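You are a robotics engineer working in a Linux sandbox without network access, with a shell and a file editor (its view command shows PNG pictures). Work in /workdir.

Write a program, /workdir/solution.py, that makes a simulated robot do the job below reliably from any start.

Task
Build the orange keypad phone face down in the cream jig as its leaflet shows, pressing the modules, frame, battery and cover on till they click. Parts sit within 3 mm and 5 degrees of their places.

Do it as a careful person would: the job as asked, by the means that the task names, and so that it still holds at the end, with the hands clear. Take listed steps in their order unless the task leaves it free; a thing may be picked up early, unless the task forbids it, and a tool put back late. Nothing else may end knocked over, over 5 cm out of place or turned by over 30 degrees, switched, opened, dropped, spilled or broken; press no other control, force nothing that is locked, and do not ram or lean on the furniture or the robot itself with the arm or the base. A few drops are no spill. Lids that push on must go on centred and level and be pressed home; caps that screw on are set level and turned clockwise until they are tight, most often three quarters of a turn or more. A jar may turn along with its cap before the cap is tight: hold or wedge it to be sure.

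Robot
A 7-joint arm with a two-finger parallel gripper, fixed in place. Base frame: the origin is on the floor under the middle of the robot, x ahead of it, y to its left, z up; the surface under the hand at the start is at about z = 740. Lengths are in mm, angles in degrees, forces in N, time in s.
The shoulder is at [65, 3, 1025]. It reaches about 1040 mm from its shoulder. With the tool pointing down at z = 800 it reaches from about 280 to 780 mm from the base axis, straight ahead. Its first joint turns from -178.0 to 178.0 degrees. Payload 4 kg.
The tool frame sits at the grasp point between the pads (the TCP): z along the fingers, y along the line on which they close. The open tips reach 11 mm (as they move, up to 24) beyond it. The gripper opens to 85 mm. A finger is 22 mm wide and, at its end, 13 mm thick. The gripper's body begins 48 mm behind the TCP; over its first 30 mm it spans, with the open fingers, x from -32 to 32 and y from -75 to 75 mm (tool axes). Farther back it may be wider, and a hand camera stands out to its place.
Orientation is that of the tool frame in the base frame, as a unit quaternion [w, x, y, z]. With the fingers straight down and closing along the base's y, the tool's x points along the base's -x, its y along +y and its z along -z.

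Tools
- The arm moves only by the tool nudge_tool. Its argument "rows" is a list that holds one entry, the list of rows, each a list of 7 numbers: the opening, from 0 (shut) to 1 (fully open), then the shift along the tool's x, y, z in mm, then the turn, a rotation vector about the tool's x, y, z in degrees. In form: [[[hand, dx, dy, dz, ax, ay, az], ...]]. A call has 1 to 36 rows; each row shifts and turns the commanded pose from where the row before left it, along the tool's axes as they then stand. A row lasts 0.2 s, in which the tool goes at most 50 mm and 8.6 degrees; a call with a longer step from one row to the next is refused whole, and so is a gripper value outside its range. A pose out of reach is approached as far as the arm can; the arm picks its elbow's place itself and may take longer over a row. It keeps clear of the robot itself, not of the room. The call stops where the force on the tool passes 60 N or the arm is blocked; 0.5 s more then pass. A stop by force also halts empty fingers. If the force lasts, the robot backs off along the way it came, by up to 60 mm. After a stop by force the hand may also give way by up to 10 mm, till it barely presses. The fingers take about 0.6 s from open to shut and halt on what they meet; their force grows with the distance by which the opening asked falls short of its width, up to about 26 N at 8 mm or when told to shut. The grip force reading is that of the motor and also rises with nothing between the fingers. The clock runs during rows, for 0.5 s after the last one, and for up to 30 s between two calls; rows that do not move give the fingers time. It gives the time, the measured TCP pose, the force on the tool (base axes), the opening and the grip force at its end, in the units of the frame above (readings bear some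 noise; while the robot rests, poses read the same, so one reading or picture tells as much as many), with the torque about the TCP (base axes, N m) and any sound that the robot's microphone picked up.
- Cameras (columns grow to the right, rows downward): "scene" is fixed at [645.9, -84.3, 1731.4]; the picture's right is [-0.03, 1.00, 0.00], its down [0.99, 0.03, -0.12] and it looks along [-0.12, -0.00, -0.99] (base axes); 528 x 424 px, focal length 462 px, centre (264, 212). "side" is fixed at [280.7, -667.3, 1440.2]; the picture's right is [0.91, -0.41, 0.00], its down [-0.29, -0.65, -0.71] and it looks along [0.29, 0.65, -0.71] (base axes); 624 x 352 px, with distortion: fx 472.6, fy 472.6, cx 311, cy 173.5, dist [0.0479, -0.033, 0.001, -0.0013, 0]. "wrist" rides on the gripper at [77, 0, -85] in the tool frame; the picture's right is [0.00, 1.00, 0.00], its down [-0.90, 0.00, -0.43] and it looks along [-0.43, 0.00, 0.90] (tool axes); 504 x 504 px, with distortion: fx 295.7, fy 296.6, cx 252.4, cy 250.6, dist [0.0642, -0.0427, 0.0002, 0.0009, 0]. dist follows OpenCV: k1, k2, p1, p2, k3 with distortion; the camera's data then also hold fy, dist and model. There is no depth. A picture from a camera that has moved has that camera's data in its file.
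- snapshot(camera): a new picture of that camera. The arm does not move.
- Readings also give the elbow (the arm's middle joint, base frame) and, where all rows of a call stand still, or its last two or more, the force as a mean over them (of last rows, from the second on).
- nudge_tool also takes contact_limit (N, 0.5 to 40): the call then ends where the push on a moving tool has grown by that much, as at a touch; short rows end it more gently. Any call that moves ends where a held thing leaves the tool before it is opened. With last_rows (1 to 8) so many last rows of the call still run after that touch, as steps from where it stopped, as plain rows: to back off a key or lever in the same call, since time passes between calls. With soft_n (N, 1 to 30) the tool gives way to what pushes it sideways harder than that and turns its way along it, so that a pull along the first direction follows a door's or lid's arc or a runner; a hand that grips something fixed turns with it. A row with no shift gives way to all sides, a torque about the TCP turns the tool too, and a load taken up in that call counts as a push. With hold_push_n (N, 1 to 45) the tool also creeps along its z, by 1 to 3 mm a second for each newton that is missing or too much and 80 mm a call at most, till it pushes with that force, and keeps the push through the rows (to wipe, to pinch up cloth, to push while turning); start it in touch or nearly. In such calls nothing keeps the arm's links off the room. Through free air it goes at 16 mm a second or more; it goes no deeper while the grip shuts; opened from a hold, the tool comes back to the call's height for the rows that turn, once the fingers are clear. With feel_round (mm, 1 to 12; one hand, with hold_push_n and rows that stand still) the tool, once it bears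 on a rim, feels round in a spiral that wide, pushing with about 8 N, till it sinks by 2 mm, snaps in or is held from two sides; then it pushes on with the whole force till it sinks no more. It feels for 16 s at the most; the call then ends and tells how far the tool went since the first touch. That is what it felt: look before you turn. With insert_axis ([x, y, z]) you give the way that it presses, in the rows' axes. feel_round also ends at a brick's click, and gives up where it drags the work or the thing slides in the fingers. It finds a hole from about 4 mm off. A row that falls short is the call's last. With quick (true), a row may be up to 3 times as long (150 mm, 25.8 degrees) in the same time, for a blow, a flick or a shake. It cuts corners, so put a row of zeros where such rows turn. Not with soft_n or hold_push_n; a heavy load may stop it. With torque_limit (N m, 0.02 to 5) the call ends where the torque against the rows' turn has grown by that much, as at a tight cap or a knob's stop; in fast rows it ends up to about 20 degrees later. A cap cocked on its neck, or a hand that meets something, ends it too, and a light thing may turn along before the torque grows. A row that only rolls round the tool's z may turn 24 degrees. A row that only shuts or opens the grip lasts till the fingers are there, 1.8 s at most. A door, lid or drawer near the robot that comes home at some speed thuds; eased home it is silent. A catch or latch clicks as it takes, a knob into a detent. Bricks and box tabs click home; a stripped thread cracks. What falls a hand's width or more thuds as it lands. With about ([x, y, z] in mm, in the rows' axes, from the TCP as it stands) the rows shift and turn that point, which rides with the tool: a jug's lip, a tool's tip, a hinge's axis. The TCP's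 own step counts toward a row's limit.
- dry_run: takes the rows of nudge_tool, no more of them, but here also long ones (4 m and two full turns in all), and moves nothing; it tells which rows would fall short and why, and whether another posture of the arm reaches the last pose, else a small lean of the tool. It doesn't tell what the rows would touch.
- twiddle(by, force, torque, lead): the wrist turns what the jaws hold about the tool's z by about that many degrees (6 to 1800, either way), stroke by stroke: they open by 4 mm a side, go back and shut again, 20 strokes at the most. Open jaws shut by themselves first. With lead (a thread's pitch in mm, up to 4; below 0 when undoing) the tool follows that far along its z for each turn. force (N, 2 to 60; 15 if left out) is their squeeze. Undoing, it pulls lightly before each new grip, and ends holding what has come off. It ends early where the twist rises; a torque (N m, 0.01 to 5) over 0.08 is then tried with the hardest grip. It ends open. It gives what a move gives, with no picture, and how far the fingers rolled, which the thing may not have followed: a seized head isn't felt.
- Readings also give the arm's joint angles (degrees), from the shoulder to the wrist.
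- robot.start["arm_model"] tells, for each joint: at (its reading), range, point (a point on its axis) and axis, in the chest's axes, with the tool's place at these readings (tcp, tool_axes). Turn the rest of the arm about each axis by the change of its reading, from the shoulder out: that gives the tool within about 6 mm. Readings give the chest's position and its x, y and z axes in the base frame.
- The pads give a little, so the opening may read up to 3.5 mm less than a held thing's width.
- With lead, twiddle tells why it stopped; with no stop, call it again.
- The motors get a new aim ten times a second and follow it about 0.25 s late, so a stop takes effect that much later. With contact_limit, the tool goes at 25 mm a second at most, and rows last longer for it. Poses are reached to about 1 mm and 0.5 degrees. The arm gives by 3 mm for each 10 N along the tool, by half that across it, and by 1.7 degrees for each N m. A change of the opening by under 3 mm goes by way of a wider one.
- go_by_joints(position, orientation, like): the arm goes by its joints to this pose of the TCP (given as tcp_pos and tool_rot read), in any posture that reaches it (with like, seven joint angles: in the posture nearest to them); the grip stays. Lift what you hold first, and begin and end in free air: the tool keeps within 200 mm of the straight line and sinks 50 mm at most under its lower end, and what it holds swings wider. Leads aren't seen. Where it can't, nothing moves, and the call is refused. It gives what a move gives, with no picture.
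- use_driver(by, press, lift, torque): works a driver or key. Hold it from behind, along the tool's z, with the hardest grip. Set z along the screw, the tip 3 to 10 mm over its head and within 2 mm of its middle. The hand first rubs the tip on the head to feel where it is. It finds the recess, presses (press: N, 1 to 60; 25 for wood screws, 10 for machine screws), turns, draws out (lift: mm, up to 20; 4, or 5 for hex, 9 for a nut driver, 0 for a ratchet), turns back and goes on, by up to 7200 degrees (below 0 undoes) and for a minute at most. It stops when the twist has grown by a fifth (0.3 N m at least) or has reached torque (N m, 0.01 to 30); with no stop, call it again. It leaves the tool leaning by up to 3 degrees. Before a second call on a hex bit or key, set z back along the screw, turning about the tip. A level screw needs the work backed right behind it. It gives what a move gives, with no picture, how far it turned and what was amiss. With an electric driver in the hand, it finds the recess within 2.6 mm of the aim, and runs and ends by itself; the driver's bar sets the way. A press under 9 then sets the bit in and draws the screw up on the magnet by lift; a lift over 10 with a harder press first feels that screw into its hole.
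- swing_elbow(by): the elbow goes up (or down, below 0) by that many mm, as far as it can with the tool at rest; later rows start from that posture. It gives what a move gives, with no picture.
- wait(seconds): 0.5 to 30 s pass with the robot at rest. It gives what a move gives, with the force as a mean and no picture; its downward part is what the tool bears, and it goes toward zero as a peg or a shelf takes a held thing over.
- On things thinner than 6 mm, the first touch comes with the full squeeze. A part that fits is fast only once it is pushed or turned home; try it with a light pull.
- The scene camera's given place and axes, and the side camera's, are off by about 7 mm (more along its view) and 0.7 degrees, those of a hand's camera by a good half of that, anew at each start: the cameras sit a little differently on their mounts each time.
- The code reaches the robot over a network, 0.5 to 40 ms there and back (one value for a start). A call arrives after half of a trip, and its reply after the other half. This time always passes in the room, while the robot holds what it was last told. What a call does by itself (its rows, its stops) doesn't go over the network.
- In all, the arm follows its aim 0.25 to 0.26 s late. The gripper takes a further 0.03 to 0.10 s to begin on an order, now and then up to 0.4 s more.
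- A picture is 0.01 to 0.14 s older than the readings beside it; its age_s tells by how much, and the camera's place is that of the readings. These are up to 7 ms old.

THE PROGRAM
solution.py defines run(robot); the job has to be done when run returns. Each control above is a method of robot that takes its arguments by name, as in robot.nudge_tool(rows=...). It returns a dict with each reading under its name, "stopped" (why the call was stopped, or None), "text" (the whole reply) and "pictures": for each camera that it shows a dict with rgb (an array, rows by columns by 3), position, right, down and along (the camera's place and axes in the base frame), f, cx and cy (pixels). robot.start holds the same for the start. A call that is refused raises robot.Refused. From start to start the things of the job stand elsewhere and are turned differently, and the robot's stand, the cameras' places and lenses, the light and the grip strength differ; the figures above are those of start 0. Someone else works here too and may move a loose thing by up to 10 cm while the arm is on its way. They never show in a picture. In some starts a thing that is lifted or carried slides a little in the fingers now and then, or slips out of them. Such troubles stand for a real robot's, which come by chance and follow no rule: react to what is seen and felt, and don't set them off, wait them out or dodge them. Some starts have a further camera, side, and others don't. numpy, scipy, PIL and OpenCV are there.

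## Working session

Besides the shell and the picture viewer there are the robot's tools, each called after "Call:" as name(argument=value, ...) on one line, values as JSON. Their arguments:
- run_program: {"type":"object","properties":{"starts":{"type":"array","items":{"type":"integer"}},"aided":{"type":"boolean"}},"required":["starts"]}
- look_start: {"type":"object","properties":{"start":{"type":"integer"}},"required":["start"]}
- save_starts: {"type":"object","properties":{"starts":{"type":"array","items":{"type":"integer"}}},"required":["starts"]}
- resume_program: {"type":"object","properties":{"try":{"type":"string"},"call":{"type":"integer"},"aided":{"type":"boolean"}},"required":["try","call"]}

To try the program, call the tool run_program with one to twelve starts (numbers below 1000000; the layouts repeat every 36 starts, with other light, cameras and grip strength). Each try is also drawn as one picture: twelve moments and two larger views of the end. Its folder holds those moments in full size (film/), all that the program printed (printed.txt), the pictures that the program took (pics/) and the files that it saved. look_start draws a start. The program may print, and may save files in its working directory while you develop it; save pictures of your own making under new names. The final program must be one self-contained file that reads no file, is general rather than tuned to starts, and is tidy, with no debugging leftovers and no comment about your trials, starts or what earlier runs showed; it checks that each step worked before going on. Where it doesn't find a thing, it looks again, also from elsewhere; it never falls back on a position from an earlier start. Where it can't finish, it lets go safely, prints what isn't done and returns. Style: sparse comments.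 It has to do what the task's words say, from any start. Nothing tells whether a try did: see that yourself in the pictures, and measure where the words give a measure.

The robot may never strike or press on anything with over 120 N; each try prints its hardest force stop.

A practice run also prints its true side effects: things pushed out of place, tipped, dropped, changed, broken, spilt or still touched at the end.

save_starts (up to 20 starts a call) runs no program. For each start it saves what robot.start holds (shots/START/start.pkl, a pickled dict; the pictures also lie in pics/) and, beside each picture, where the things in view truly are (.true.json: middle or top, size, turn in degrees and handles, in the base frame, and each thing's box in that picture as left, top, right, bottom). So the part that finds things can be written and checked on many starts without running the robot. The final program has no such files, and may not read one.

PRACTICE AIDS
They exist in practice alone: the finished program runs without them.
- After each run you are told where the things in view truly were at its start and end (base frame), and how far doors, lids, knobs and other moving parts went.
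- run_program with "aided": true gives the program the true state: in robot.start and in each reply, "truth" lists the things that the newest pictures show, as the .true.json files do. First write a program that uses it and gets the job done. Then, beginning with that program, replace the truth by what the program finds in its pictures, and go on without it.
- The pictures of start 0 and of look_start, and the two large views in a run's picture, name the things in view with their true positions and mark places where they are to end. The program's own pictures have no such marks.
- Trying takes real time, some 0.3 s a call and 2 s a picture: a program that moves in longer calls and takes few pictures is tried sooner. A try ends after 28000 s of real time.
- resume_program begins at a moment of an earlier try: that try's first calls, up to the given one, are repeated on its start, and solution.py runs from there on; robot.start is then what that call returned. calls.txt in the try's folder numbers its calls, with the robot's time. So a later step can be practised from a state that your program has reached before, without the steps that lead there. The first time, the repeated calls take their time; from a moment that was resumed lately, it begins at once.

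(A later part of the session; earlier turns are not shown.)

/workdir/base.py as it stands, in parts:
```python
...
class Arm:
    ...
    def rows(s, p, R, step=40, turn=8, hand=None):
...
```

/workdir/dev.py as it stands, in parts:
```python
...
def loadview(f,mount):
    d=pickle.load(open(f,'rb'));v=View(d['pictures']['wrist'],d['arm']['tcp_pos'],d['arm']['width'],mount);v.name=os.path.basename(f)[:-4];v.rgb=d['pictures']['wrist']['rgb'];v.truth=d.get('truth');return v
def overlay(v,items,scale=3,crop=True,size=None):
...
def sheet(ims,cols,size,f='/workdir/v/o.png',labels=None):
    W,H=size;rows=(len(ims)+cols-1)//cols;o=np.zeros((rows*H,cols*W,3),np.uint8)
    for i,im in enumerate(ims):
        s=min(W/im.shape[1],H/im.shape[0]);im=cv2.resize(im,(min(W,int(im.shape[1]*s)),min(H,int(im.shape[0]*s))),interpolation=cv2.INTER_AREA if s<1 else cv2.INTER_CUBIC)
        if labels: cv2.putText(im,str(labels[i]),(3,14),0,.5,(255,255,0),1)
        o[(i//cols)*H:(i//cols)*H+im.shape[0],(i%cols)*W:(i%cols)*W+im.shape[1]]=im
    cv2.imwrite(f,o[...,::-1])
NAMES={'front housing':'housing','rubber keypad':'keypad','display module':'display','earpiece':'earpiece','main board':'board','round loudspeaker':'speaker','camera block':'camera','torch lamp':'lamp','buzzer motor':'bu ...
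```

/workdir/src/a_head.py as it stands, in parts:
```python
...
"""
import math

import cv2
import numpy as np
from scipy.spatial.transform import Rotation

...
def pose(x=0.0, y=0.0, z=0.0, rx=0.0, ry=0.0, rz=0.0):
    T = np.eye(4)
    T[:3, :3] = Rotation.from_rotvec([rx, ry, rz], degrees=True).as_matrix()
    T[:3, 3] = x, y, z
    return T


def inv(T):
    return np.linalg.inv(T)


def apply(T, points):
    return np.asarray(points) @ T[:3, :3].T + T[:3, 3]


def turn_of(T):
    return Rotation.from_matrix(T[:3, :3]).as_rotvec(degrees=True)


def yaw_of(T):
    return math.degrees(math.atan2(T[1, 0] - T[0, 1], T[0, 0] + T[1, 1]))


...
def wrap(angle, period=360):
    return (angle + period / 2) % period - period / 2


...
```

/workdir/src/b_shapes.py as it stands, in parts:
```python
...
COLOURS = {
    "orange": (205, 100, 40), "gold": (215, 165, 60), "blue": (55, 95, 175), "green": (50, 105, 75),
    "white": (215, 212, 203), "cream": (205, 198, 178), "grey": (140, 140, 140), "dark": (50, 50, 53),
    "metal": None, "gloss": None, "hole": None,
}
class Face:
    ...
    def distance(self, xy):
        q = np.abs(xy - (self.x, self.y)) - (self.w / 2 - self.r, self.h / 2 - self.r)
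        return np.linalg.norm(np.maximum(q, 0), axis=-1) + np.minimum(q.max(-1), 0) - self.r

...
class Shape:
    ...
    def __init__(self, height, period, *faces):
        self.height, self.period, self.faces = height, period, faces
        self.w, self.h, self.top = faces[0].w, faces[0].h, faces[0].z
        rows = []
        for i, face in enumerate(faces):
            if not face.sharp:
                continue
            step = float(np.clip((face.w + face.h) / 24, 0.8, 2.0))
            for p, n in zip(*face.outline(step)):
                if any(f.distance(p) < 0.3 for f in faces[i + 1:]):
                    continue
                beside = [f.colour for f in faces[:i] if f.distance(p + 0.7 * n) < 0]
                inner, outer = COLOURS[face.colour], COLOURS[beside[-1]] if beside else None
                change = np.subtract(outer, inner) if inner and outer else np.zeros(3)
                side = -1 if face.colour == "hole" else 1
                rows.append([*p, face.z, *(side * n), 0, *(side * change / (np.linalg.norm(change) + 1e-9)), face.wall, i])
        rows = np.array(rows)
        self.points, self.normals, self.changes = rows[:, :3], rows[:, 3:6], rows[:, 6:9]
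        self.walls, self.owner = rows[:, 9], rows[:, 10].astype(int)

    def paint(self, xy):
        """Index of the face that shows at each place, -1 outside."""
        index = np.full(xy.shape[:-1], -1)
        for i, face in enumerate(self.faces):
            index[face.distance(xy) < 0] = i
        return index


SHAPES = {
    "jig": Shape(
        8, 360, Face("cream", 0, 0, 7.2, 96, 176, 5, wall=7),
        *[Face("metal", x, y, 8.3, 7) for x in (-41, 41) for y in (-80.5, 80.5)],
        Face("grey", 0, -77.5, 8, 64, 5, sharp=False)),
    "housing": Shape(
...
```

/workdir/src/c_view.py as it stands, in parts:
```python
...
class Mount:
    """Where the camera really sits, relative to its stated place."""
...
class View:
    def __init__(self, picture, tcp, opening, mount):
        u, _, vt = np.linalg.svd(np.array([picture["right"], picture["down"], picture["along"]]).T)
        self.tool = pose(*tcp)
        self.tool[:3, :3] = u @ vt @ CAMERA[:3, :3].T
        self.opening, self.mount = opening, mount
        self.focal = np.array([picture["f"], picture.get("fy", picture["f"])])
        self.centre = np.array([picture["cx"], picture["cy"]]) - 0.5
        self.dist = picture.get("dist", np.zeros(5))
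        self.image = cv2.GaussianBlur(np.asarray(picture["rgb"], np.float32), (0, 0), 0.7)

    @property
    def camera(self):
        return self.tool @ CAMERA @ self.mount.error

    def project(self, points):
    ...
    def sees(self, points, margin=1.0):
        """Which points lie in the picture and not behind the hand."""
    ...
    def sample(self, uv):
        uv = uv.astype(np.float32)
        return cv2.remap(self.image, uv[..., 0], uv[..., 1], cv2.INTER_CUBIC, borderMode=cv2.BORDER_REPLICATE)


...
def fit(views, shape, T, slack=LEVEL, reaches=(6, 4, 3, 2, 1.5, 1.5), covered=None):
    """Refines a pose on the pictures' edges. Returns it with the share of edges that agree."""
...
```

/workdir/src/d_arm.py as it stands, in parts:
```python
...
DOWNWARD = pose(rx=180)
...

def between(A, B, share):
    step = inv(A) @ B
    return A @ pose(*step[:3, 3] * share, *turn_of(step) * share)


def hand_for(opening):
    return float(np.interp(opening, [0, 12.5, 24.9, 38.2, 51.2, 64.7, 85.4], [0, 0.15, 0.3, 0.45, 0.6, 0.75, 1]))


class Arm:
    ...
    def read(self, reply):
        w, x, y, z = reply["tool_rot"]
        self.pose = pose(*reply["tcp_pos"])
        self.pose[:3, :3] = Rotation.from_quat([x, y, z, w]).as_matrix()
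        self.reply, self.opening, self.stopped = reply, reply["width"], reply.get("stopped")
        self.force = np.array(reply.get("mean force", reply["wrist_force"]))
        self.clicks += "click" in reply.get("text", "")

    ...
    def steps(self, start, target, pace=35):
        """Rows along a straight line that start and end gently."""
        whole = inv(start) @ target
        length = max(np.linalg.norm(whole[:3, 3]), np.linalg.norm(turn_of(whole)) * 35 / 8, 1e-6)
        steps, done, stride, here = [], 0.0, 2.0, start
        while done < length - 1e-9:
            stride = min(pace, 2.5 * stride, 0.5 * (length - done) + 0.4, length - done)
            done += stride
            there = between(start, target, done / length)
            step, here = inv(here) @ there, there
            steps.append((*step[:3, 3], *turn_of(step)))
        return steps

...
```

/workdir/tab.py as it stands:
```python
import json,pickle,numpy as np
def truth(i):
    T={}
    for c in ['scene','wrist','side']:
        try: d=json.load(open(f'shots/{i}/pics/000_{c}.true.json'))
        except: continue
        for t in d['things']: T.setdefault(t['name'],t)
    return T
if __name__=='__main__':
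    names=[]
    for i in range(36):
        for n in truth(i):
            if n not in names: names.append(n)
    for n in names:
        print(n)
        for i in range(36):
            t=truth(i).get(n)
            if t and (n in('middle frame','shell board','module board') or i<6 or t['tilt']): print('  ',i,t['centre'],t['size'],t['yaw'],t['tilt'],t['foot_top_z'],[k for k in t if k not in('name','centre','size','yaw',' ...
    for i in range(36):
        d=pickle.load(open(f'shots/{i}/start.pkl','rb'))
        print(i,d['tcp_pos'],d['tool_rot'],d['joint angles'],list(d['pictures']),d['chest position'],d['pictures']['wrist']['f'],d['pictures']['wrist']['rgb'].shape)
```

Call:
run_program(starts=[0,2,7,8,11,13], aided=true)

```text
start 0: the program ran to its end; ended at 40 s after 21 calls; force stops 0; side effects: none; picture: runs/015_start0/film.png
truly, at the start (base frame, mm): front housing middle [508.0, 110.0, 757.0], turned -82.0 degrees; rubber keypad middle [484.0, -231.0, 755.0], turned -91.0 degrees; display module middle [478.0, -310.0, 754.0], turned -98.0 degrees; earpiece middle [619.0, -225.0, 754.0], turned -89.0 degrees; main board middle [521.0, 21.0, 754.0], turned -84.0 degrees; round loudspeaker middle [558.0, -236.0, 755.0], turned -94.0 degrees; camera block middle [645.0, -282.0, 756.0], turned -88.0 degrees; torch lamp middle [642.0, -334.0, 756.0], turned -94.0 degrees; buzzer motor middle [669.0, -229.0, 755.0], turned -99.0 degrees; middle frame middle [592.0, -94.0, 757.0], turned -38.0 degrees; block battery middle [563.0, -316.0, 757.0], turned -90.0 degrees; battery cover middle [679.0, 43.0, 754.0], turned -82.0 degrees; shell board middle [594.0, 77.0, 746.0], turned -82.0 degrees; module board middle [576.0, -277.0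, 746.0], turned -94.0 degrees; push button middle [505.0, 255.0, 757.0], turned -90.0 degrees
truly, at the end (base frame, mm): front housing middle [508.0, 110.0, 757.0], turned -82.0 degrees; rubber keypad middle [484.0, -231.0, 755.0], turned -91.0 degrees; display module middle [478.0, -310.0, 754.0], turned -98.0 degrees; earpiece middle [619.0, -225.0, 754.0], turned -89.0 degrees; main board middle [521.0, 21.0, 754.0], turned -84.0 degrees; round loudspeaker middle [558.0, -236.0, 755.0], turned -94.0 degrees; camera block middle [645.0, -282.0, 756.0], turned -88.0 degrees; torch lamp middle [642.0, -334.0, 756.0], turned -94.0 degrees; buzzer motor middle [669.0, -229.0, 755.0], turned -99.0 degrees; middle frame middle [592.0, -94.0, 757.0], turned -38.0 degrees; block battery middle [563.0, -316.0, 757.0], turned -90.0 degrees; battery cover middle [679.0, 43.0, 754.0], turned -82.0 degrees; module board middle [576.0, -277.0, 746.0], turned -94.0 degrees; shell board middle [594.0, 77.0, 746.0], turned -82.0 degrees; keypad phone leaflet middle [912.0, -124.0, 873.0], turned -97.0 degrees
[-4.5, 15.3, -13.0, 100.0, 4.0, 64.9, -9.8] 8.6 None
-90 None 20.911719202399603
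[-65.6, 86.3, -97.8, 97.2, 85.1, 97.4, 175.3]

start 2: the program ran to its end; ended at 40 s after 21 calls; force stops 0; side effects: none; picture: runs/015_start2/film.png
truly, at the start (base frame, mm): front housing middle [591.0, 239.0, 757.0], turned -91.0 degrees; rubber keypad middle [611.0, -90.0, 755.0], turned -81.0 degrees; display module middle [619.0, -170.0, 754.0], turned -88.0 degrees; earpiece middle [744.0, -62.0, 754.0], turned -79.0 degrees; main board middle [588.0, 149.0, 754.0], turned -93.0 degrees; round loudspeaker middle [686.0, -83.0, 755.0], turned -84.0 degrees; camera block middle [779.0, -113.0, 756.0], turned -78.0 degrees; torch lamp middle [784.0, -165.0, 756.0], turned -84.0 degrees; buzzer motor middle [794.0, -57.0, 755.0], turned -89.0 degrees; middle frame middle [759.0, 267.0, 757.0], turned -1.0 degrees; block battery middle [704.0, -161.0, 757.0], turned -80.0 degrees; battery cover middle [748.0, 145.0, 754.0], turned -91.0 degrees; module board middle [710.0, -120.0, 746.0], turned -84.0 degrees
truly, at the end (base frame, mm): front housing middle [591.0, 239.0, 757.0], turned -91.0 degrees; rubber keypad middle [611.0, -90.0, 755.0], turned -81.0 degrees; display module middle [619.0, -170.0, 754.0], turned -88.0 degrees; earpiece middle [744.0, -62.0, 754.0], turned -79.0 degrees; main board middle [588.0, 149.0, 754.0], turned -93.0 degrees; round loudspeaker middle [686.0, -83.0, 755.0], turned -84.0 degrees; camera block middle [779.0, -113.0, 756.0], turned -78.0 degrees; torch lamp middle [784.0, -165.0, 756.0], turned -84.0 degrees; buzzer motor middle [794.0, -57.0, 755.0], turned -89.0 degrees; middle frame middle [759.0, 267.0, 757.0], turned -1.0 degrees; block battery middle [704.0, -161.0, 757.0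], turned -80.0 degrees; battery cover middle [748.0, 145.0, 754.0], turned -91.0 degrees; module board middle [710.0, -120.0, 746.0], turned -84.0 degrees; shell board middle [670.0, 192.0, 746.0], turned -91.0 degrees; keypad phone leaflet middle [992.0, 115.0, 873.0], turned -84.0 degrees
[-4.2, 15.4, -12.8, 99.7, 3.9, 65.4, -9.5] 7.2 None
-90 None 20.000249998437496
[-40.2, 86.2, -96.3, 79.7, 87.1, 96.7, 175.5]

start 7: the program ran to its end; ended at 41 s after 21 calls; force stops 0; side effects: none; picture: runs/015_start7/film.png
truly, at the start (base frame, mm): front housing middle [603.0, 194.0, 757.0], turned -85.0 degrees; rubber keypad middle [586.0, -160.0, 755.0], turned -87.0 degrees; display module middle [585.0, -240.0, 754.0], turned -94.0 degrees; earpiece middle [721.0, -145.0, 754.0], turned -85.0 degrees; main board middle [610.0, 105.0, 754.0], turned -87.0 degrees; round loudspeaker middle [661.0, -160.0, 755.0], turned -90.0 degrees; camera block middle [751.0, -201.0, 756.0], turned -84.0 degrees; torch lamp middle [750.0, -253.0, 756.0], turned -90.0 degrees; buzzer motor middle [771.0, -146.0, 755.0], turned -95.0 degrees; middle frame middle [776.0, 252.0, 754.0], turned -80.0 degrees; block battery middle [670.0, -240.0, 757.0], turned -86.0 degrees; battery cover middle [770.0, 117.0, 754.0], turned -85.0 degrees; shell board middle [687.0, 156.0, 746.0], turned -85.0 degrees; module board middle [681.0, -200.0, 746.0], turned -90.0 degrees; port bung middle [571.0, 389.0, 757.0], turned -87.0 degrees
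truly, at the end (base frame, mm): front housing middle [603.0, 194.0, 757.0], turned -85.0 degrees; rubber keypad middle [586.0, -160.0, 755.0], turned -87.0 degrees; display module middle [585.0, -240.0, 754.0], turned -94.0 degrees; earpiece middle [721.0, -145.0, 754.0], turned -85.0 degrees; main board middle [610.0, 105.0, 754.0], turned -87.0 degrees; round loudspeaker middle [661.0, -160.0, 755.0], turned -90.0 degrees; camera block middle [751.0, -201.0, 756.0], turned -84.0 degrees; torch lamp middle [750.0, -253.0, 756.0], turned -90.0 degrees; buzzer motor middle [771.0, -146.0, 755.0], turned -95.0 degrees; middle frame middle [776.0, 252.0, 754.0], turned -80.0 degrees; block battery middle [670.0, -240.0, 757.0], turned -86.0 degrees; battery cover middle [770.0, 117.0, 754.0], turned -85.0 degrees; module board middle [681.0, -200.0, 746.0], turned -90.0 degrees; shell board middle [687.0, 156.0, 746.0], turned -85.0 degrees; keypad phone leaflet middle [1005.0, -7.0, 873.0], turned -100.0 degrees
[-4.9, 15.5, -13.5, 99.6, 4.0, 65.4, -9.7] 8.9 None
-90 None 20.702173798903587
[-47.8, 90.3, -103.1, 82.0, 92.0, 102.8, 175.3]

start 8: the program ran to its end; ended at 42 s after 21 calls; force stops 0; side effects: none; picture: runs/015_start8/film.png
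truly, at the start (base frame, mm): front housing middle [582.0, 256.0, 757.0], turned -99.0 degrees; rubber keypad middle [595.0, -87.0, 755.0], turned -98.0 degrees; display module middle [580.0, -165.0, 754.0], turned -105.0 degrees; earpiece middle [731.0, -97.0, 754.0], turned -96.0 degrees; main board middle [568.0, 167.0, 754.0], turned -101.0 degrees; round loudspeaker middle [669.0, -101.0, 755.0], turned -101.0 degrees; camera block middle [750.0, -157.0, 756.0], turned -95.0 degrees; torch lamp middle [740.0, -208.0, 756.0], turned -101.0 degrees; buzzer motor middle [780.0, -107.0, 755.0], turned -106.0 degrees; middle frame middle [524.0, 117.0, 755.0], turned 104.0 degrees; block battery middle [664.0, -181.0, 757.0], turned -97.0 degrees; battery cover middle [726.0, 142.0, 754.0], turned -99.0 degrees; push button middle [555.0, 405.0, 757.0], turned -90.0 degrees; port bung middle [521.0, 439.0, 757.0], turned -87.0 degrees; shell board middle [654.0, 199.0, 746.0], turned -99.0 degrees; charge display middle [589.0, 443.0, 757.0], turned -94.0 degrees
truly, at the end (base frame, mm): front housing middle [582.0, 256.0, 757.0], turned -99.0 degrees; rubber keypad middle [595.0, -87.0, 755.0], turned -98.0 degrees; display module middle [580.0, -165.0, 754.0], turned -105.0 degrees; earpiece middle [731.0, -97.0, 754.0], turned -96.0 degrees; main board middle [568.0, 167.0, 754.0], turned -101.0 degrees; round loudspeaker middle [669.0, -101.0, 755.0], turned -101.0 degrees; camera block middle [750.0, -157.0, 756.0], turned -95.0 degrees; torch lamp middle [740.0, -208.0, 756.0], turned -101.0 degrees; buzzer motor middle [780.0, -107.0, 755.0], turned -106.0 degrees; middle frame middle [524.0, 117.0, 755.0], turned 104.0 degrees; block battery middle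 [664.0, -181.0, 757.0], turned -97.0 degrees; battery cover middle [726.0, 142.0, 754.0], turned -99.0 degrees; module board middle [681.0, -144.0, 746.0], turned -101.0 degrees; shell board middle [654.0, 199.0, 746.0], turned -99.0 degrees; keypad phone leaflet middle [1000.0, 12.0, 873.0], turned -89.0 degrees
[-4.6, 15.4, -13.2, 99.7, 4.0, 65.4, -9.9] 8.4 None
[-1.0, 46.4, 8.6, 86.1, -8.6, 47.9, -76.7]

start 11: the program ran to its end; ended at 40 s after 21 calls; force stops 0; side effects: none; picture: runs/015_start11/film.png
truly, at the start (base frame, mm): front housing middle [507.0, 169.0, 757.0], turned -93.0 degrees; rubber keypad middle [524.0, -174.0, 755.0], turned -102.0 degrees; display module middle [503.0, -251.0, 754.0], turned -109.0 degrees; earpiece middle [658.0, -195.0, 754.0], turned -100.0 degrees; main board middle [502.0, 79.0, 754.0], turned -95.0 degrees; round loudspeaker middle [596.0, -194.0, 755.0], turned -105.0 degrees; camera block middle [672.0, -256.0, 756.0], turned -99.0 degrees; torch lamp middle [659.0, -306.0, 756.0], turned -105.0 degrees; buzzer motor middle [706.0, -209.0, 755.0], turned -110.0 degrees; middle frame middle [633.0, -31.0, 754.0], turned -113.0 degrees; block battery middle [585.0, -274.0, 757.0], turned -101.0 degrees; battery cover middle [662.0, 70.0, 754.0], turned -93.0 degrees; shell board middle [585.0, 119.0, 746.0], turned -93.0 degrees; module board middle [605.0, -238.0, 746.0], turned -105.0 degrees
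truly, at the end (base frame, mm): front housing middle [507.0, 169.0, 757.0], turned -93.0 degrees; rubber keypad middle [524.0, -174.0, 755.0], turned -102.0 degrees; display module middle [503.0, -251.0, 754.0], turned -109.0 degrees; earpiece middle [658.0, -195.0, 754.0], turned -100.0 degrees; main board middle [502.0, 79.0, 754.0], turned -95.0 degrees; round loudspeaker middle [596.0, -194.0, 755.0], turned -105.0 degrees; camera block middle [672.0, -256.0, 756.0], turned -99.0 degrees; torch lamp middle [659.0, -306.0, 756.0], turned -105.0 degrees; buzzer motor middle [706.0, -209.0, 755.0], turned -110.0 degrees; middle frame middle [633.0, -31.0, 754.0], turned -113.0 degrees; block battery middle [585.0, -274.0, 757.0], turned -101.0 degrees; battery cover middle [662.0, 70.0, 754.0], turned -93.0 degrees; module board middle [605.0, -238.0, 746.0], turned -105.0 degrees; shell board middle [585.0, 119.0, 746.0], turned -93.0 degrees; keypad phone leaflet middle [900.0, 12.0, 873.0], turned -98.0 degrees
[-3.9, 15.2, -12.2, 99.9, 3.4, 65.0, -9.0] 8.2 None
-90 None 20.52437575177371
[-55.1, 92.0, -105.1, 94.7, 90.9, 105.4, 175.2]

start 13: the program ran to its end; ended at 40 s after 21 calls; force stops 0; side effects: none; picture: runs/015_start13/film.png
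truly, at the start (base frame, mm): front housing middle [571.0, 243.0, 757.0], turned -92.0 degrees; rubber keypad middle [551.0, -105.0, 755.0], turned -75.0 degrees; display module middle [568.0, -183.0, 754.0], turned -82.0 degrees; earpiece middle [680.0, -61.0, 754.0], turned -73.0 degrees; main board middle [567.0, 153.0, 754.0], turned -94.0 degrees; round loudspeaker middle [624.0, -89.0, 755.0], turned -78.0 degrees; camera block middle [721.0, -109.0, 756.0], turned -72.0 degrees; torch lamp middle [732.0, -160.0, 756.0], turned -78.0 degrees; buzzer motor middle [728.0, -51.0, 755.0], turned -83.0 degrees; middle frame middle [765.0, 225.0, 757.0], turned 76.0 degrees; block battery middle [651.0, -165.0, 757.0], turned -74.0 degrees; battery cover middle [727.0, 148.0, 754.0], turned -92.0 degrees; module board middle [652.0, -124.0, 746.0], turned -78.0 degrees; shell board middle [649.0, 195.0, 746.0], turned -92.0 degrees
truly, at the end (base frame, mm): front housing middle [571.0, 243.0, 757.0], turned -92.0 degrees; rubber keypad middle [551.0, -105.0, 755.0], turned -75.0 degrees; display module middle [568.0, -183.0, 754.0], turned -82.0 degrees; earpiece middle [680.0, -61.0, 754.0], turned -73.0 degrees; main board middle [567.0, 153.0, 754.0], turned -94.0 degrees; round loudspeaker middle [624.0, -89.0, 755.0], turned -78.0 degrees; camera block middle [721.0, -109.0, 756.0], turned -72.0 degrees; torch lamp middle [732.0, -160.0, 756.0], turned -78.0 degrees; buzzer motor middle [728.0, -51.0, 755.0], turned -83.0 degrees; middle frame middle [765.0, 225.0, 757.0], turned 76.0 degrees; block battery middle [651.0, -165.0, 757.0], turned -74.0 degrees; battery cover middle [727.0, 148.0, 754.0], turned -92.0 degrees; module board middle [652.0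, -124.0, 746.0], turned -78.0 degrees; shell board middle [649.0, 195.0, 746.0], turned -92.0 degrees
[-4.7, 15.5, -13.4, 99.7, 4.1, 65.4, -10.0] 7.4 None
-90 None 15.911316727411252
[-45.4, 92.9, -106.3, 92.9, 92.0, 106.1, 175.4]
```

```bash
cd /workdir; ls runs | tail -7
```

```text
014_start1
015_start0
015_start11
015_start13
015_start2
015_start7
015_start8
```

```bash
cd /workdir; python3 - <<'EOF'
s=open('src/d_arm.py').read()
i=s.index('def between');j=s.index('def hand_for')
s=s[:i]+'''def heading_of(tool):
    return yaw_of(tool @ DOWNWARD)


def between(A, B, share):
    """A tool pose on the way from A to B. The wrist turns the way round that its range allows."""
    turn = heading_of(B) - heading_of(A)
    T = pose(0, 0, 0, *share * turn_of(B @ inv(A) @ pose(rz=-turn))) @ pose(rz=share * turn) @ A
    T[:3, 3] = A[:3, 3] + share * (B[:3, 3] - A[:3, 3])
    return T


'''+s[j:]
s=s.replace('''        length = max(np.linalg.norm(whole[:3, 3]), np.linalg.norm(turn_of(whole)) * 35 / 8, 1e-6)
''','''        turn = 2 * np.linalg.norm(turn_of(inv(start) @ between(start, target, 0.5)))
        length = max(np.linalg.norm(target[:3, 3] - start[:3, 3]), 4.6 * turn, 1e-6)
''').replace("        whole = inv(start) @ target\n","")
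open('src/d_arm.py','w').write(s)
from dev import *
ims=[];lab=[]
for s,ks in ((0,(1,6,4)),(2,(3,4,1)),(7,(3,5,6)),(8,(1,2,5)),(11,(4,6,5)),(13,(3,4,1))):
    for k in ks:
        ims.append(pickle.load(open('runs/015_start%d/%02d_sv.pkl'%(s,k),'rb'))['pictures']['wrist']['rgb'][:340]);lab.append('%d/%d'%(s,k))
sheet(ims,6,(330,223),labels=lab)
EOF
```

```text
(no output)
```

View /workdir/v/o.png

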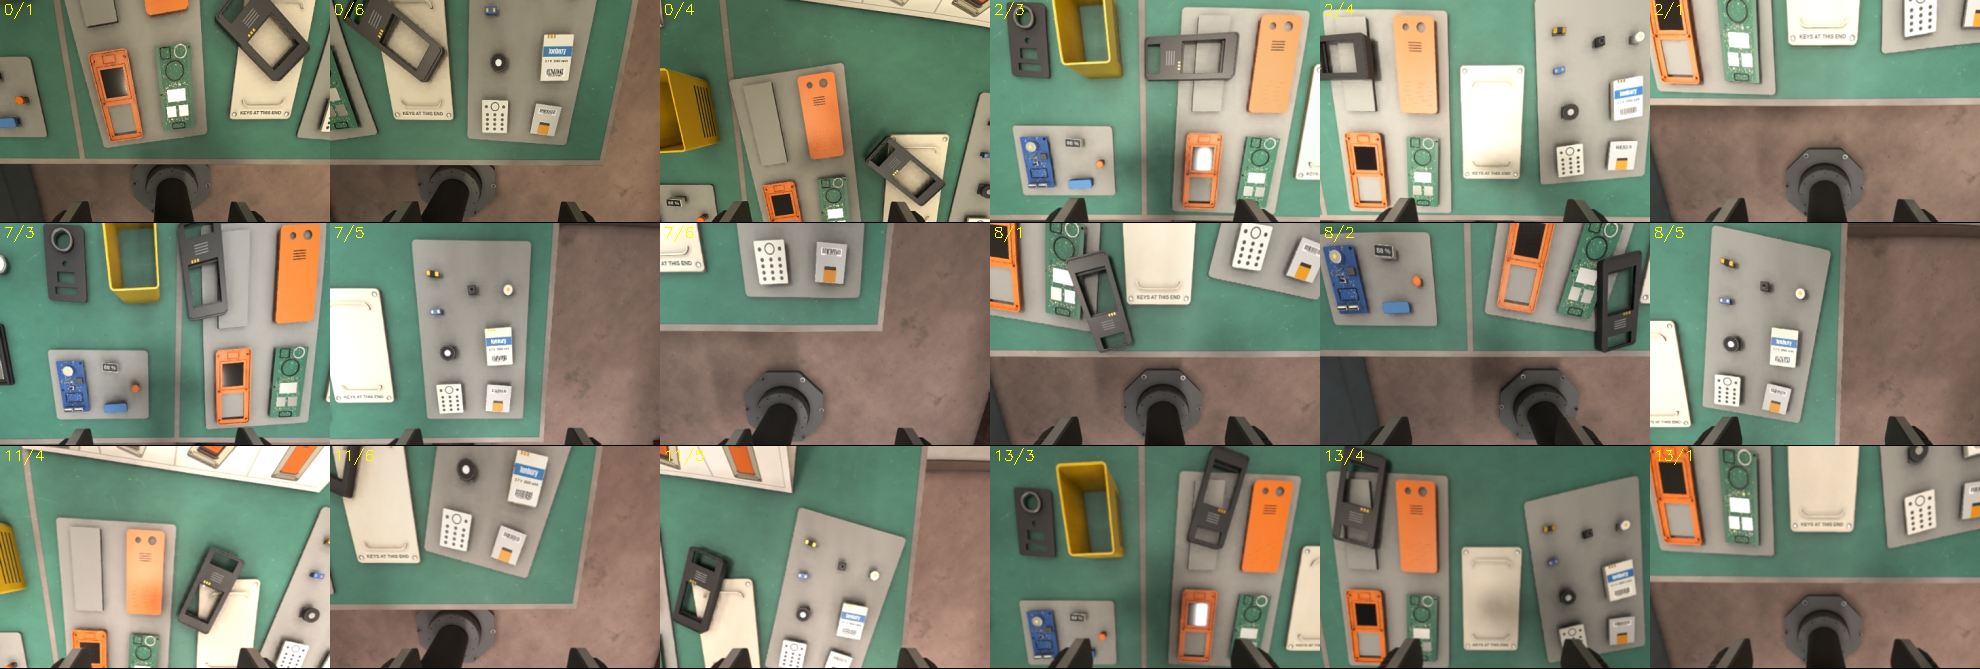

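```bash
cd /workdir; cat > src/c_w_search.py <<'EOF'


# ---------------------------------------------------------------- searching a picture

def grain(image):
    """Edge direction at each pixel as a doubled angle, of a length that levels off with contrast."""
    level = np.log(image + 25)
    gx, gy = (cv2.Sobel(level, cv2.CV_32F, *order, ksize=3, scale=1 / 8) for order in ((1, 0), (0, 1)))
    xx, yy, xy = (gx * gx).mean(-1), (gy * gy).mean(-1), (gx * gy).mean(-1)
    return cv2.GaussianBlur(np.dstack([xx - yy, 2 * xy]) / (xx + yy + 0.045 ** 2)[..., None], (0, 0), 0.8)


def likeness(rgb, colour, gain):
    """From 0 to 1: how well pixels pass for a named colour."""
    seen, meant = np.log(rgb / gain + 14), np.log(np.array(COLOURS[colour], np.float32) + 14)
    off = seen - meant
    light = off.mean(-1)
    if colour in ("white", "cream"):
        light = 1.5 * np.minimum(light, 0)
    elif colour == "dark":
        light = np.maximum(light, 0)
    tint = off - off.mean(-1, keepdims=True)
    width = 0.13 + 0.22 * np.linalg.norm(meant - meant.mean())
    return np.exp(-0.5 * ((light / 0.33) ** 2 + (tint ** 2).sum(-1) / width ** 2)).astype(np.float32)


class Chart:
    """A view redrawn as from straight above, at one height. Rows run along y, columns along x."""

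    def __init__(self, view, z, step, centre=None, radius=None):
        if centre is None:
            eye = view.camera
            centre, radius = eye[:2, 3] + eye[:2, 2] * (eye[2, 3] - z) * 0.6, 1.05 * (eye[2, 3] - z)
        self.z, self.step, self.low, self.gain = z, step, np.asarray(centre[:2]) - radius, view.gain
        fine = max(1, round(step * view.focal[0] / (view.camera[2, 3] - z)))
        count = int(2 * radius / step)
        line = ((np.arange(count * fine) + 0.5) / fine - 0.5) * step
        grid = np.dstack([*np.meshgrid(self.low[0] + line, self.low[1] + line), np.full((len(line),) * 2, z)])
        self.image = cv2.resize(np.maximum(view.sample(view.project(grid)), 0), (count, count), interpolation=cv2.INTER_AREA)
        self.seen = cv2.erode(view.sees(grid[::fine, ::fine]).astype(np.float32), np.ones((3, 3)))
        self.grain = grain(self.image) * self.seen[..., None]
        self.likes = {}

    def like(self, colour):
        if colour not in self.likes:
            self.likes[colour] = likeness(self.image, colour, self.gain) * self.seen
        return self.likes[colour]


@functools.lru_cache(maxsize=None)
def stencil(shape, step, yaw):
    """The grain and the colour masks that a shape would show in a chart."""
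    c, s = math.cos(math.radians(yaw)), math.sin(math.radians(yaw))
    half = [int((abs(a) * shape.w + abs(b) * shape.h) / 2 / step) + 4 for a, b in ((c, s), (s, c))]
    x, y = np.meshgrid(*[(np.arange(6 * n + 3) - 3 * n - 1) * step / 3 for n in half])
    index = shape.paint(np.dstack([c * x + s * y, c * y - s * x]))
    ground = (150, 150, 150) if shape.faces[0].colour != "grey" else (95, 95, 95)
    stand_in = {"metal": (200, 200, 200), "gloss": (30, 30, 30), "hole": ground}
    paints = np.float32([COLOURS[f.colour] or stand_in[f.colour] for f in shape.faces] + [ground])

    def shrunk(image):
        return cv2.resize(np.float32(image), (2 * half[0] + 1, 2 * half[1] + 1), interpolation=cv2.INTER_AREA)

    masks = {}
    for colour in {f.colour for f in shape.faces if COLOURS[f.colour]}:
        mask = shrunk(np.isin(index, [i for i, f in enumerate(shape.faces) if f.colour == colour])) ** 3
        masks[colour] = mask / math.sqrt(mask.sum() + 1)
    total = sum(mask.sum() for mask in masks.values())
    edges = grain(cv2.GaussianBlur(shrunk(paints[index]), (0, 0), 0.5))
    return edges / (edges ** 2).sum(), {k: mask / total for k, mask in masks.items()}, shrunk(index >= 0)


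def search(chart, shape, yaw=0.0, spread=180.0, count=3):
    """The best matches of a shape in a chart, as (score, pose)."""
    stride = int(min(30, 270 * chart.step / max(shape.w, shape.h))) or 1
    spread = min(spread, shape.period / 2)
    best, turn = np.zeros((2, *chart.seen.shape), np.float32)
    for angle in range(round((yaw - spread) / stride), round((yaw + spread) / stride) + 1):
        edges, masks, body = stencil(shape, chart.step, angle * stride % 360)

        def match(image, kernel):
            return cv2.filter2D(image, -1, kernel, borderType=cv2.BORDER_CONSTANT)

        seen = match(chart.seen, body / body.sum())
        outline = match(chart.grain[..., 0], edges[..., 0]) + match(chart.grain[..., 1], edges[..., 1])
        colour = sum(match(chart.like(k), mask) for k, mask in masks.items())
        score = np.clip(outline, 0, 1.1) * colour / np.maximum(seen, 0.6) ** 1.3
        turn[score > best] = angle * stride
        best = np.maximum(best, score)
    found = []
    for _ in range(count):
        row, col = np.unravel_index(best.argmax(), best.shape)
        x, y = chart.low + chart.step * np.array([col, row])
        found.append((float(best[row, col]), pose(x, y, chart.z - shape.top, rz=float(turn[row, col]))))
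        cv2.circle(best, (int(col), int(row)), int(0.4 * min(shape.w, shape.h) / chart.step) + 2, 0, -1)
    return found


def colour_match(view, shape, T):
    """How well a view shows a shape's colours at a pose, from 0 to 1."""
    seen = view.sees(apply(T, shape.spots))
    rgb = np.maximum(view.sample(view.project(apply(T, shape.spots))[None])[0], 0)
    sums = np.zeros(2)
    for colour in set(shape.spot_colours[seen]):
        mine = seen & (shape.spot_colours == colour)
        sums += math.sqrt(mine.sum()) * np.array([likeness(rgb[mine], colour, view.gain).mean(), 1])
    return float(sums[0] / max(sums[1], 1e-6))
EOF
python3 - <<'EOF'
import re
s=open('/workdir/src/a_head.py').read().replace('import math\n','import functools\nimport math\n');open('/workdir/src/a_head.py','w').write(s)
s=open('/workdir/src/b_shapes.py').read()
s=s.replace('''        self.walls, self.owner = rows[:, 9], rows[:, 10].astype(int)
''','''        self.walls, self.owner = rows[:, 9], rows[:, 10].astype(int)

        xy = np.dstack(np.meshgrid(np.linspace(-0.5, 0.5, 41) * self.w, np.linspace(-0.5, 0.5, 41) * self.h)).reshape(-1, 2)
        index = self.paint(xy)
        plain = np.min([np.abs(face.distance(xy)) for face in faces], axis=0) > 0.6
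        plain &= (index >= 0) & np.array([COLOURS[face.colour] is not None for face in faces])[index]
        self.spots = np.c_[xy, np.array([face.z for face in faces])[index]][plain]
        self.spot_colours = np.array([face.colour for face in faces])[index[plain]]
''')
open('/workdir/src/b_shapes.py','w').write(s)
s=open('/workdir/src/c_view.py').read()
s=s.replace('''(0, 0), 0.7)

''','''(0, 0), 0.7)
        self.gain = float(np.median(self.image[:len(self.image) // 2])) / 120

''',1)
open('/workdir/src/c_view.py','w').write(s)
EOF
cat > det.py <<'EOF'
from dev import *
from collections import defaultdict
C=defaultdict(list)
for run in sys.argv[1:]:
  for d in sorted(glob.glob('runs/%s_*'%run)):
    m=Mount();vs=[loadview(f,m) for f in sorted(glob.glob(d+'/*_sv.pkl'))];tr={NAMES[k]:t for k,t in pickle.load(open(d+'/truth.pkl','rb')).items() if k in NAMES}
    t0=time.time();res=defaultdict(list)
    for v in vs:
        ch={}
        for n,sh in SHAPES.items():
            step=3. if sh.h>100 else 2. if sh.h>40 else 1.
            if step not in ch: ch[step]=Chart(v,756,step)
            for sc,T in search(ch[step],sh,count=2): res[n].append((sc,T,v))
    o=''
    for n in SHAPES:
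        r=sorted(res[n],key=lambda r:-r[0])
        ref=np.array(tr[n]['centre'][:2]) if n in tr else r[0][1][:2,3]
        ok=lambda T:np.linalg.norm(T[:2,3]-ref)<14 and (n not in tr or not SHAPES[n].period or abs(wrap(yaw_of(T)-tr[n]['yaw'],SHAPES[n].period))<20)
        g=[x for x in r if ok(x[1])];b=[x for x in r if not ok(x[1])]
        o+=' %s %.2f/%.2f'%(n[:3],g[0][0] if g else 0,b[0][0])
        if g:
            sc,T,v=g[0];T,q=fit([v],SHAPES[n],T,reaches=(4,3,2,1.5));sh=SHAPES[n]
            rgb=v.sample(v.project(apply(T,sh.spots))[None])[0]/v.gain
            for c in set(sh.spot_colours): C[n,c].append(np.median(rgb[sh.spot_colours==c],0))
    print(d[-8:],o,'%.0fs'%(time.time()-t0),'gain',np.round([v.gain for v in vs],1))
for k,v in C.items(): print(k[0],k[1],np.mean(v,0).round(),np.std(v,0).round(),end=' | ')
EOF
python3 det.py 015
```

```text
Still running in the background as job /tmp/bash_jobs.1000/9a705163b808 (pid 2536).
```

```bash
cd /workdir; cat /tmp/bash_jobs.1000/9a705163b808/stdout /tmp/bash_jobs.1000/9a705163b808/stderr; kill -- -$(cat /tmp/bash_jobs.1000/9a705163b808/pid); cat > t.py <<'EOF'
from dev import *
import cProfile,pstats
v=loadview('runs/015_start0/01_sv.pkl',Mount())
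def f():
  for n,step in (('frame',3.),('keypad',2.),('buzzer',1.)):
    t=time.time();c=Chart(v,756,step);t1=time.time();search(c,SHAPES[n]);t2=time.time();search(c,SHAPES[n]);print(n,c.seen.shape,t1-t,t2-t1,time.time()-t2)
cProfile.run('f()','p');pstats.Stats('p').sort_stats('tottime').print_stats(6)
EOF
timeout 200 python3 t.py | cut -c1-150; free -m
```

```text
frame (220, 220) 0.12856769561767578 6.822314739227295 6.169263601303101
keypad (330, 330) 0.22408270835876465 8.03603458404541 7.001712083816528
buzzer (660, 660) 0.35113024711608887 6.198733568191528 5.238882780075073
Mon Dec 21 10:47:44 2026    p

         48460 function calls in 40.172 seconds

   Ordered by: internal time
   List reduced from 142 to 6 due to restriction <6>

   ncalls  tottime  percall  cumtime  percall filename:lineno(function)
     1232   36.533    0.030   36.533    0.030 {filter2D}
     4283    1.659    0.000    1.659    0.000 {method 'reduce' of 'numpy.ufunc' objects}
     1238    0.506    0.000    2.105    0.002 src:71(distance)
        6    0.267    0.045   39.467    6.578 src:397(search)
        6    0.247    0.041    0.436    0.073 src:213(project)
        9    0.184    0.020    0.184    0.020 src:27(apply)


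               total        used        free      shared  buff/cache   available
Mem:            3987         283        3725          13         196        3703
Swap:              0           0           0
```

```bash
cd /workdir; python3 - <<'EOF'
s=open('/workdir/src/a_head.py').read().replace('from scipy.spatial','from scipy import fft\nfrom scipy.spatial');open('/workdir/src/a_head.py','w').write(s)
s=open('src/c_w_search.py').read()
i=s.index('class Chart');j=s.index('@functools')
s=s[:i]+'''class Chart:
    """A view redrawn as from straight above, at one height. Rows run along y, columns along x."""

    def __init__(self, view, z, step, centre=None, radius=None):
        eye = view.camera[:3, 3]
        if centre is None:
            centre, radius = eye, 1.1 * (eye[2] - z)
        line = np.linspace(-radius, radius, 41)
        grid = np.dstack([*np.meshgrid(centre[0] + line, centre[1] + line), np.full((41, 41), z)])
        inside = np.vstack([grid[view.sees(grid)], grid[20, 20]])[:, :2]
        self.z, self.step, self.low = z, step, inside.min(0) - radius / 20
        size = tuple(int(n) for n in (inside.max(0) + radius / 20 - self.low) / step + 4)
        fine = max(1, round(step * view.focal[0] / (eye[2] - z)))
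        x, y = np.meshgrid(*[a + ((np.arange(n * fine) + 0.5) / fine - 0.5) * step for a, n in zip(self.low, size)])
        grid = np.dstack([x, y, np.full(x.shape, z)])
        self.image = cv2.resize(np.maximum(view.sample(view.project(grid)), 0), size, interpolation=cv2.INTER_AREA)
        self.seen = cv2.erode(view.sees(grid[::fine, ::fine]).astype(np.float32), np.ones((3, 3)))
        self.layers = {colour: likeness(self.image, colour, view.gain) for colour, rgb in COLOURS.items() if rgb}
        self.layers["cos"], self.layers["sin"] = grain(self.image).transpose(2, 0, 1)
        self.layers["body"] = 1
        self.padded, self.spectra = [fft.next_fast_len(n + 24, True) for n in self.seen.shape], {}

    def match(self, kernels):
        """The summed correlation of named layers with their kernels."""
        total = 0
        for name, kernel in kernels.items():
            if name not in self.spectra:
                self.spectra[name] = fft.rfft2(np.float32(self.layers[name] * self.seen), self.padded)
            total = total + self.spectra[name] * np.conj(fft.rfft2(kernel, self.padded))
        result = np.roll(fft.irfft2(total, self.padded), np.array(kernel.shape) // 2, (0, 1))
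        return result[:self.seen.shape[0], :self.seen.shape[1]]


'''+s[j:]
s=s.replace('''    return edges / (edges ** 2).sum(), {k: mask / total for k, mask in masks.items()}, shrunk(index >= 0)
''','''    edges, body = edges / (edges ** 2).sum(), shrunk(index >= 0)
    return ({"cos": edges[..., 0], "sin": edges[..., 1]}, {k: mask / total for k, mask in masks.items()},
            {"body": body / body.sum()})
''')
i=s.index('        edges, masks, body = stencil');j=s.index('        score = np.clip')
s=s[:i]+'''        outline, colour, seen = map(chart.match, stencil(shape, chart.step, angle * stride % 360))
'''+s[j:]
open('src/c_w_search.py','w').write(s)
EOF
timeout 200 python3 t.py | head -3; timeout 500 python3 det.py 015
```

```text
frame (211, 165) 0.19104528427124023 1.324371099472046 0.16495037078857422
keypad (315, 246) 0.13408946990966797 0.9152112007141113 0.23207902908325195
buzzer (626, 488) 0.40676164627075195 0.33416295051574707 0.27665162086486816
5_start0  jig 0.76/0.55 hou 0.65/0.18 key 0.68/0.33 dis 0.40/0.20 ear 0.17/0.16 boa 0.00/0.20 spe 0.26/0.25 buz 0.00/0.19 cam 0.14/0.20 lam 0.60/0.86 fra 0.20/0.17 bat 0.55/0.24 cov 0.23/0.40 23s gain [0.9 0.8 0.6 0.8 0.8 0.9]
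_start11  jig 0.80/0.80 hou 0.66/0.19 key 0.71/0.40 dis 0.40/0.24 ear 0.00/0.14 boa 0.25/0.16 spe 0.50/0.33 buz 0.00/0.20 cam 0.00/0.26 lam 0.84/0.85 fra 0.41/0.25 bat 0.68/0.28 cov 0.13/0.39 16s gain [1.2 1.  1.  1.2 1.  1.1]
_start13  jig 0.88/0.51 hou 0.67/0.31 key 0.63/0.42 dis 0.51/0.26 ear 0.00/0.21 boa 0.32/0.15 spe 0.53/0.29 buz 0.33/0.22 cam 0.48/0.32 lam 0.72/0.64 fra 0.29/0.24 bat 0.62/0.26 cov 0.45/0.41 16s gain [1.  0.9 0.8 0.9 0.8 0.9]
5_start2  jig 0.68/0.49 hou 0.37/0.18 key 0.64/0.38 dis 0.56/0.27 ear 0.20/0.22 boa 0.27/0.20 spe 0.62/0.34 buz 0.33/0.19 cam 0.56/0.27 lam 0.85/0.59 fra 0.24/0.25 bat 0.57/0.29 cov 0.00/0.20 15s gain [1.2 1.1 1.2 1.5 1.1 1. ]
5_start7  jig 0.95/0.47 hou 0.57/0.28 key 0.74/0.39 dis 0.51/0.30 ear 0.21/0.21 boa 0.30/0.24 spe 0.71/0.33 buz 0.34/0.24 cam 0.45/0.31 lam 0.82/0.80 fra 0.40/0.31 bat 0.58/0.27 cov 0.48/0.33 15s gain [1.1 1.1 1.  1.2 1.1 1. ]
5_start8  jig 0.90/0.66 hou 0.66/0.27 key 0.74/0.37 dis 0.56/0.30 ear 0.24/0.27 boa 0.23/0.17 spe 0.68/0.35 buz 0.41/0.22 cam 0.62/0.33 lam 0.84/0.71 fra 0.55/0.29 bat 0.63/0.29 cov 0.36/0.39 16s gain [1.  0.9 0.9 1.3 1.  0.9]
jig grey [174. 161. 145.] [30. 34. 35.] | jig cream [214. 202. 181.] [29. 23. 15.] | housing orange [218. 120.  59.] [27. 10.  7.] | keypad dark [139. 131. 119.] [18. 16. 13.] | keypad white [249. 242. 226.] [33. 30. 21.] | display dark [106.  82.  64.] [16. 12. 10.] | display orange [207. 141.  58.] [24. 15. 14.] | display white [166. 158. 148.] [15. 13. 11.] | display grey [195. 187. 175.] [19. 16. 13.] | earpiece gold [164. 143. 109.] [39. 30.  5.] | earpiece blue [ 81.  96. 128.] [7. 5. 3.] | speaker dark [56. 52. 47.] [4. 3. 2.] | camera dark [62. 58. 53.] [20. 18. 14.] | lamp gold [248. 225. 129.] [21. 16. 23.] | lamp white [255. 245. 221.] [23. 16. 14.]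 | frame gold [121. 100.  60.] [70. 55. 29.] | frame dark [72. 68. 62.] [14. 12. 10.] | frame grey [108. 103.  98.] [33. 31. 30.] | battery gold [205. 182. 135.] [27. 35. 45.] | battery blue [117. 145. 175.] [19. 16. 15.] | battery white [234. 227. 211.] [21. 18. 14.] | battery grey [168. 159. 149.] [13. 13. 13.] | cover orange [268. 159.  83.] [37.  9. 16.] | board green [ 89. 128. 102.] [4. 9. 7.] | board dark [57. 76. 60.] [8. 9. 7.] | board white [170. 179. 159.] [19. 21. 20.] | buzzer gold [209. 175.  90.] [22. 25. 14.] | buzzer dark [69. 61. 50.] [4. 3. 3.] | 
```

```bash
cd /workdir; cat > t.py <<'EOF'
from dev import *
from tab import truth
R=[]
for i in range(36):
    d=pickle.load(open('shots/%d/start.pkl'%i,'rb'));im=d['pictures']['wrist']['rgb'][:280].astype(np.float32)
    L=np.log(cv2.blur(im,(5,5))+5);a=L[...,0]-L[...,1];b=L[...,2]-L[...,1];l=L.mean(-1)
    mat=(a<-.25)&(b<0)&(b>-.5)
    neu=(abs(a)<.16)&(abs(b+.05)<.2)&(l>4.4)&(l<5.3)
    g=cv2.GaussianBlur(im[...,1],(0,0),.1);lap=abs(cv2.Laplacian(g,cv2.CV_32F))
    R.append([np.median(im),*np.median(im[mat],0),np.median(a[mat]),np.median(b[mat]),np.median(a[neu]),np.median(b[neu]),mat.mean(),np.median(lap[mat]),np.percentile(lap,99.5)])
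R=np.array(R);print(R.mean(0),R.std(0),R.min(0),R.max(0),sep='\n');print(np.corrcoef(R[:,4],R[:,6])[0,1],np.corrcoef(R[:,5],R[:,7])[0,1]);print(np.argsort(R[:,-1])[:6],np.argsort(-R[:,-2])[:6],np.argsort(R[:,2])[:5],np.argsort(-R[:,2])[:5])
m=Mount();m.error=pose(-0.45,4.91,-0.12,-0.5,-0.415,0.133);P=pickle.load(open('P1.pkl','rb'))
vs=[loadview(f,m) for f in sorted(glob.glob('runs/010_start1/*_?.pkl')) if 'fing' not in f]
for n,T in P.items():
    sh=SHAPES[n];use=[v for v in vs if v.camera[2,3]<900 and v.sees(apply(T,sh.spots)).mean()>.7];o=n
    for c in set(sh.spot_colours):
        p=apply(T,sh.spots[sh.spot_colours==c]);C=[np.median(v.sample(v.project(p[v.sees(p)])[None])[0],0)/v.gain for v in use if v.sees(p).any()]
        o+=' %s %s±%.0f'%(c,np.median(C,0).round().astype(int),np.std(C,0).mean())
    print(o)
EOF
python3 t.py
```

```text
[ 97.28  77.5  118.64  98.78  -0.4   -0.18   0.06  -0.09   0.18   2.22  66.99]
[12.47 12.33 18.33 16.99  0.04  0.04  0.04  0.04  0.08  0.42 23.2 ]
[71.   59.   90.   71.   -0.5  -0.26 -0.05 -0.17  0.04  2.   30.  ]
[119.   114.   182.   153.    -0.32  -0.08   0.14  -0.01   0.41   3.   135.  ]
0.29687314837809203 0.9376421782238276
[13  6 14 22 18  5] [ 3  7 15 19 21 26] [18  6 28  0  9] [ 3  2  4 32 11]
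housing orange [199 107  44]±16
keypad white [204 199 188]±37 dark [69 68 68]±17
display white [152 149 144]±22 dark [70 65 60]±21 orange [211 144  52]±25 grey [179 177 174]±27
earpiece blue [ 63  87 137]±26 gold [164 132  80]±44
board white [176 176 162]±40 green [ 76 104  89]±19 dark [43 48 41]±12
speaker dark [47 45 44]±8
camera dark [46 44 43]±20
lamp white [182 175 159]±37 gold [176 151  46]±29
buzzer gold [163 131  56]±50 dark [47 44 42]±12
frame gold [193 152  73]±60 grey [118 117 114]±10 dark [68 66 64]±10
battery white [208 200 186]±29 blue [ 66 107 155]±21 gold [184 145  60]±45 grey [137 136 130]±24
cover orange [247 133  57]±21
jig cream [167 158 142]±29 grey [124 118 108]±13
```

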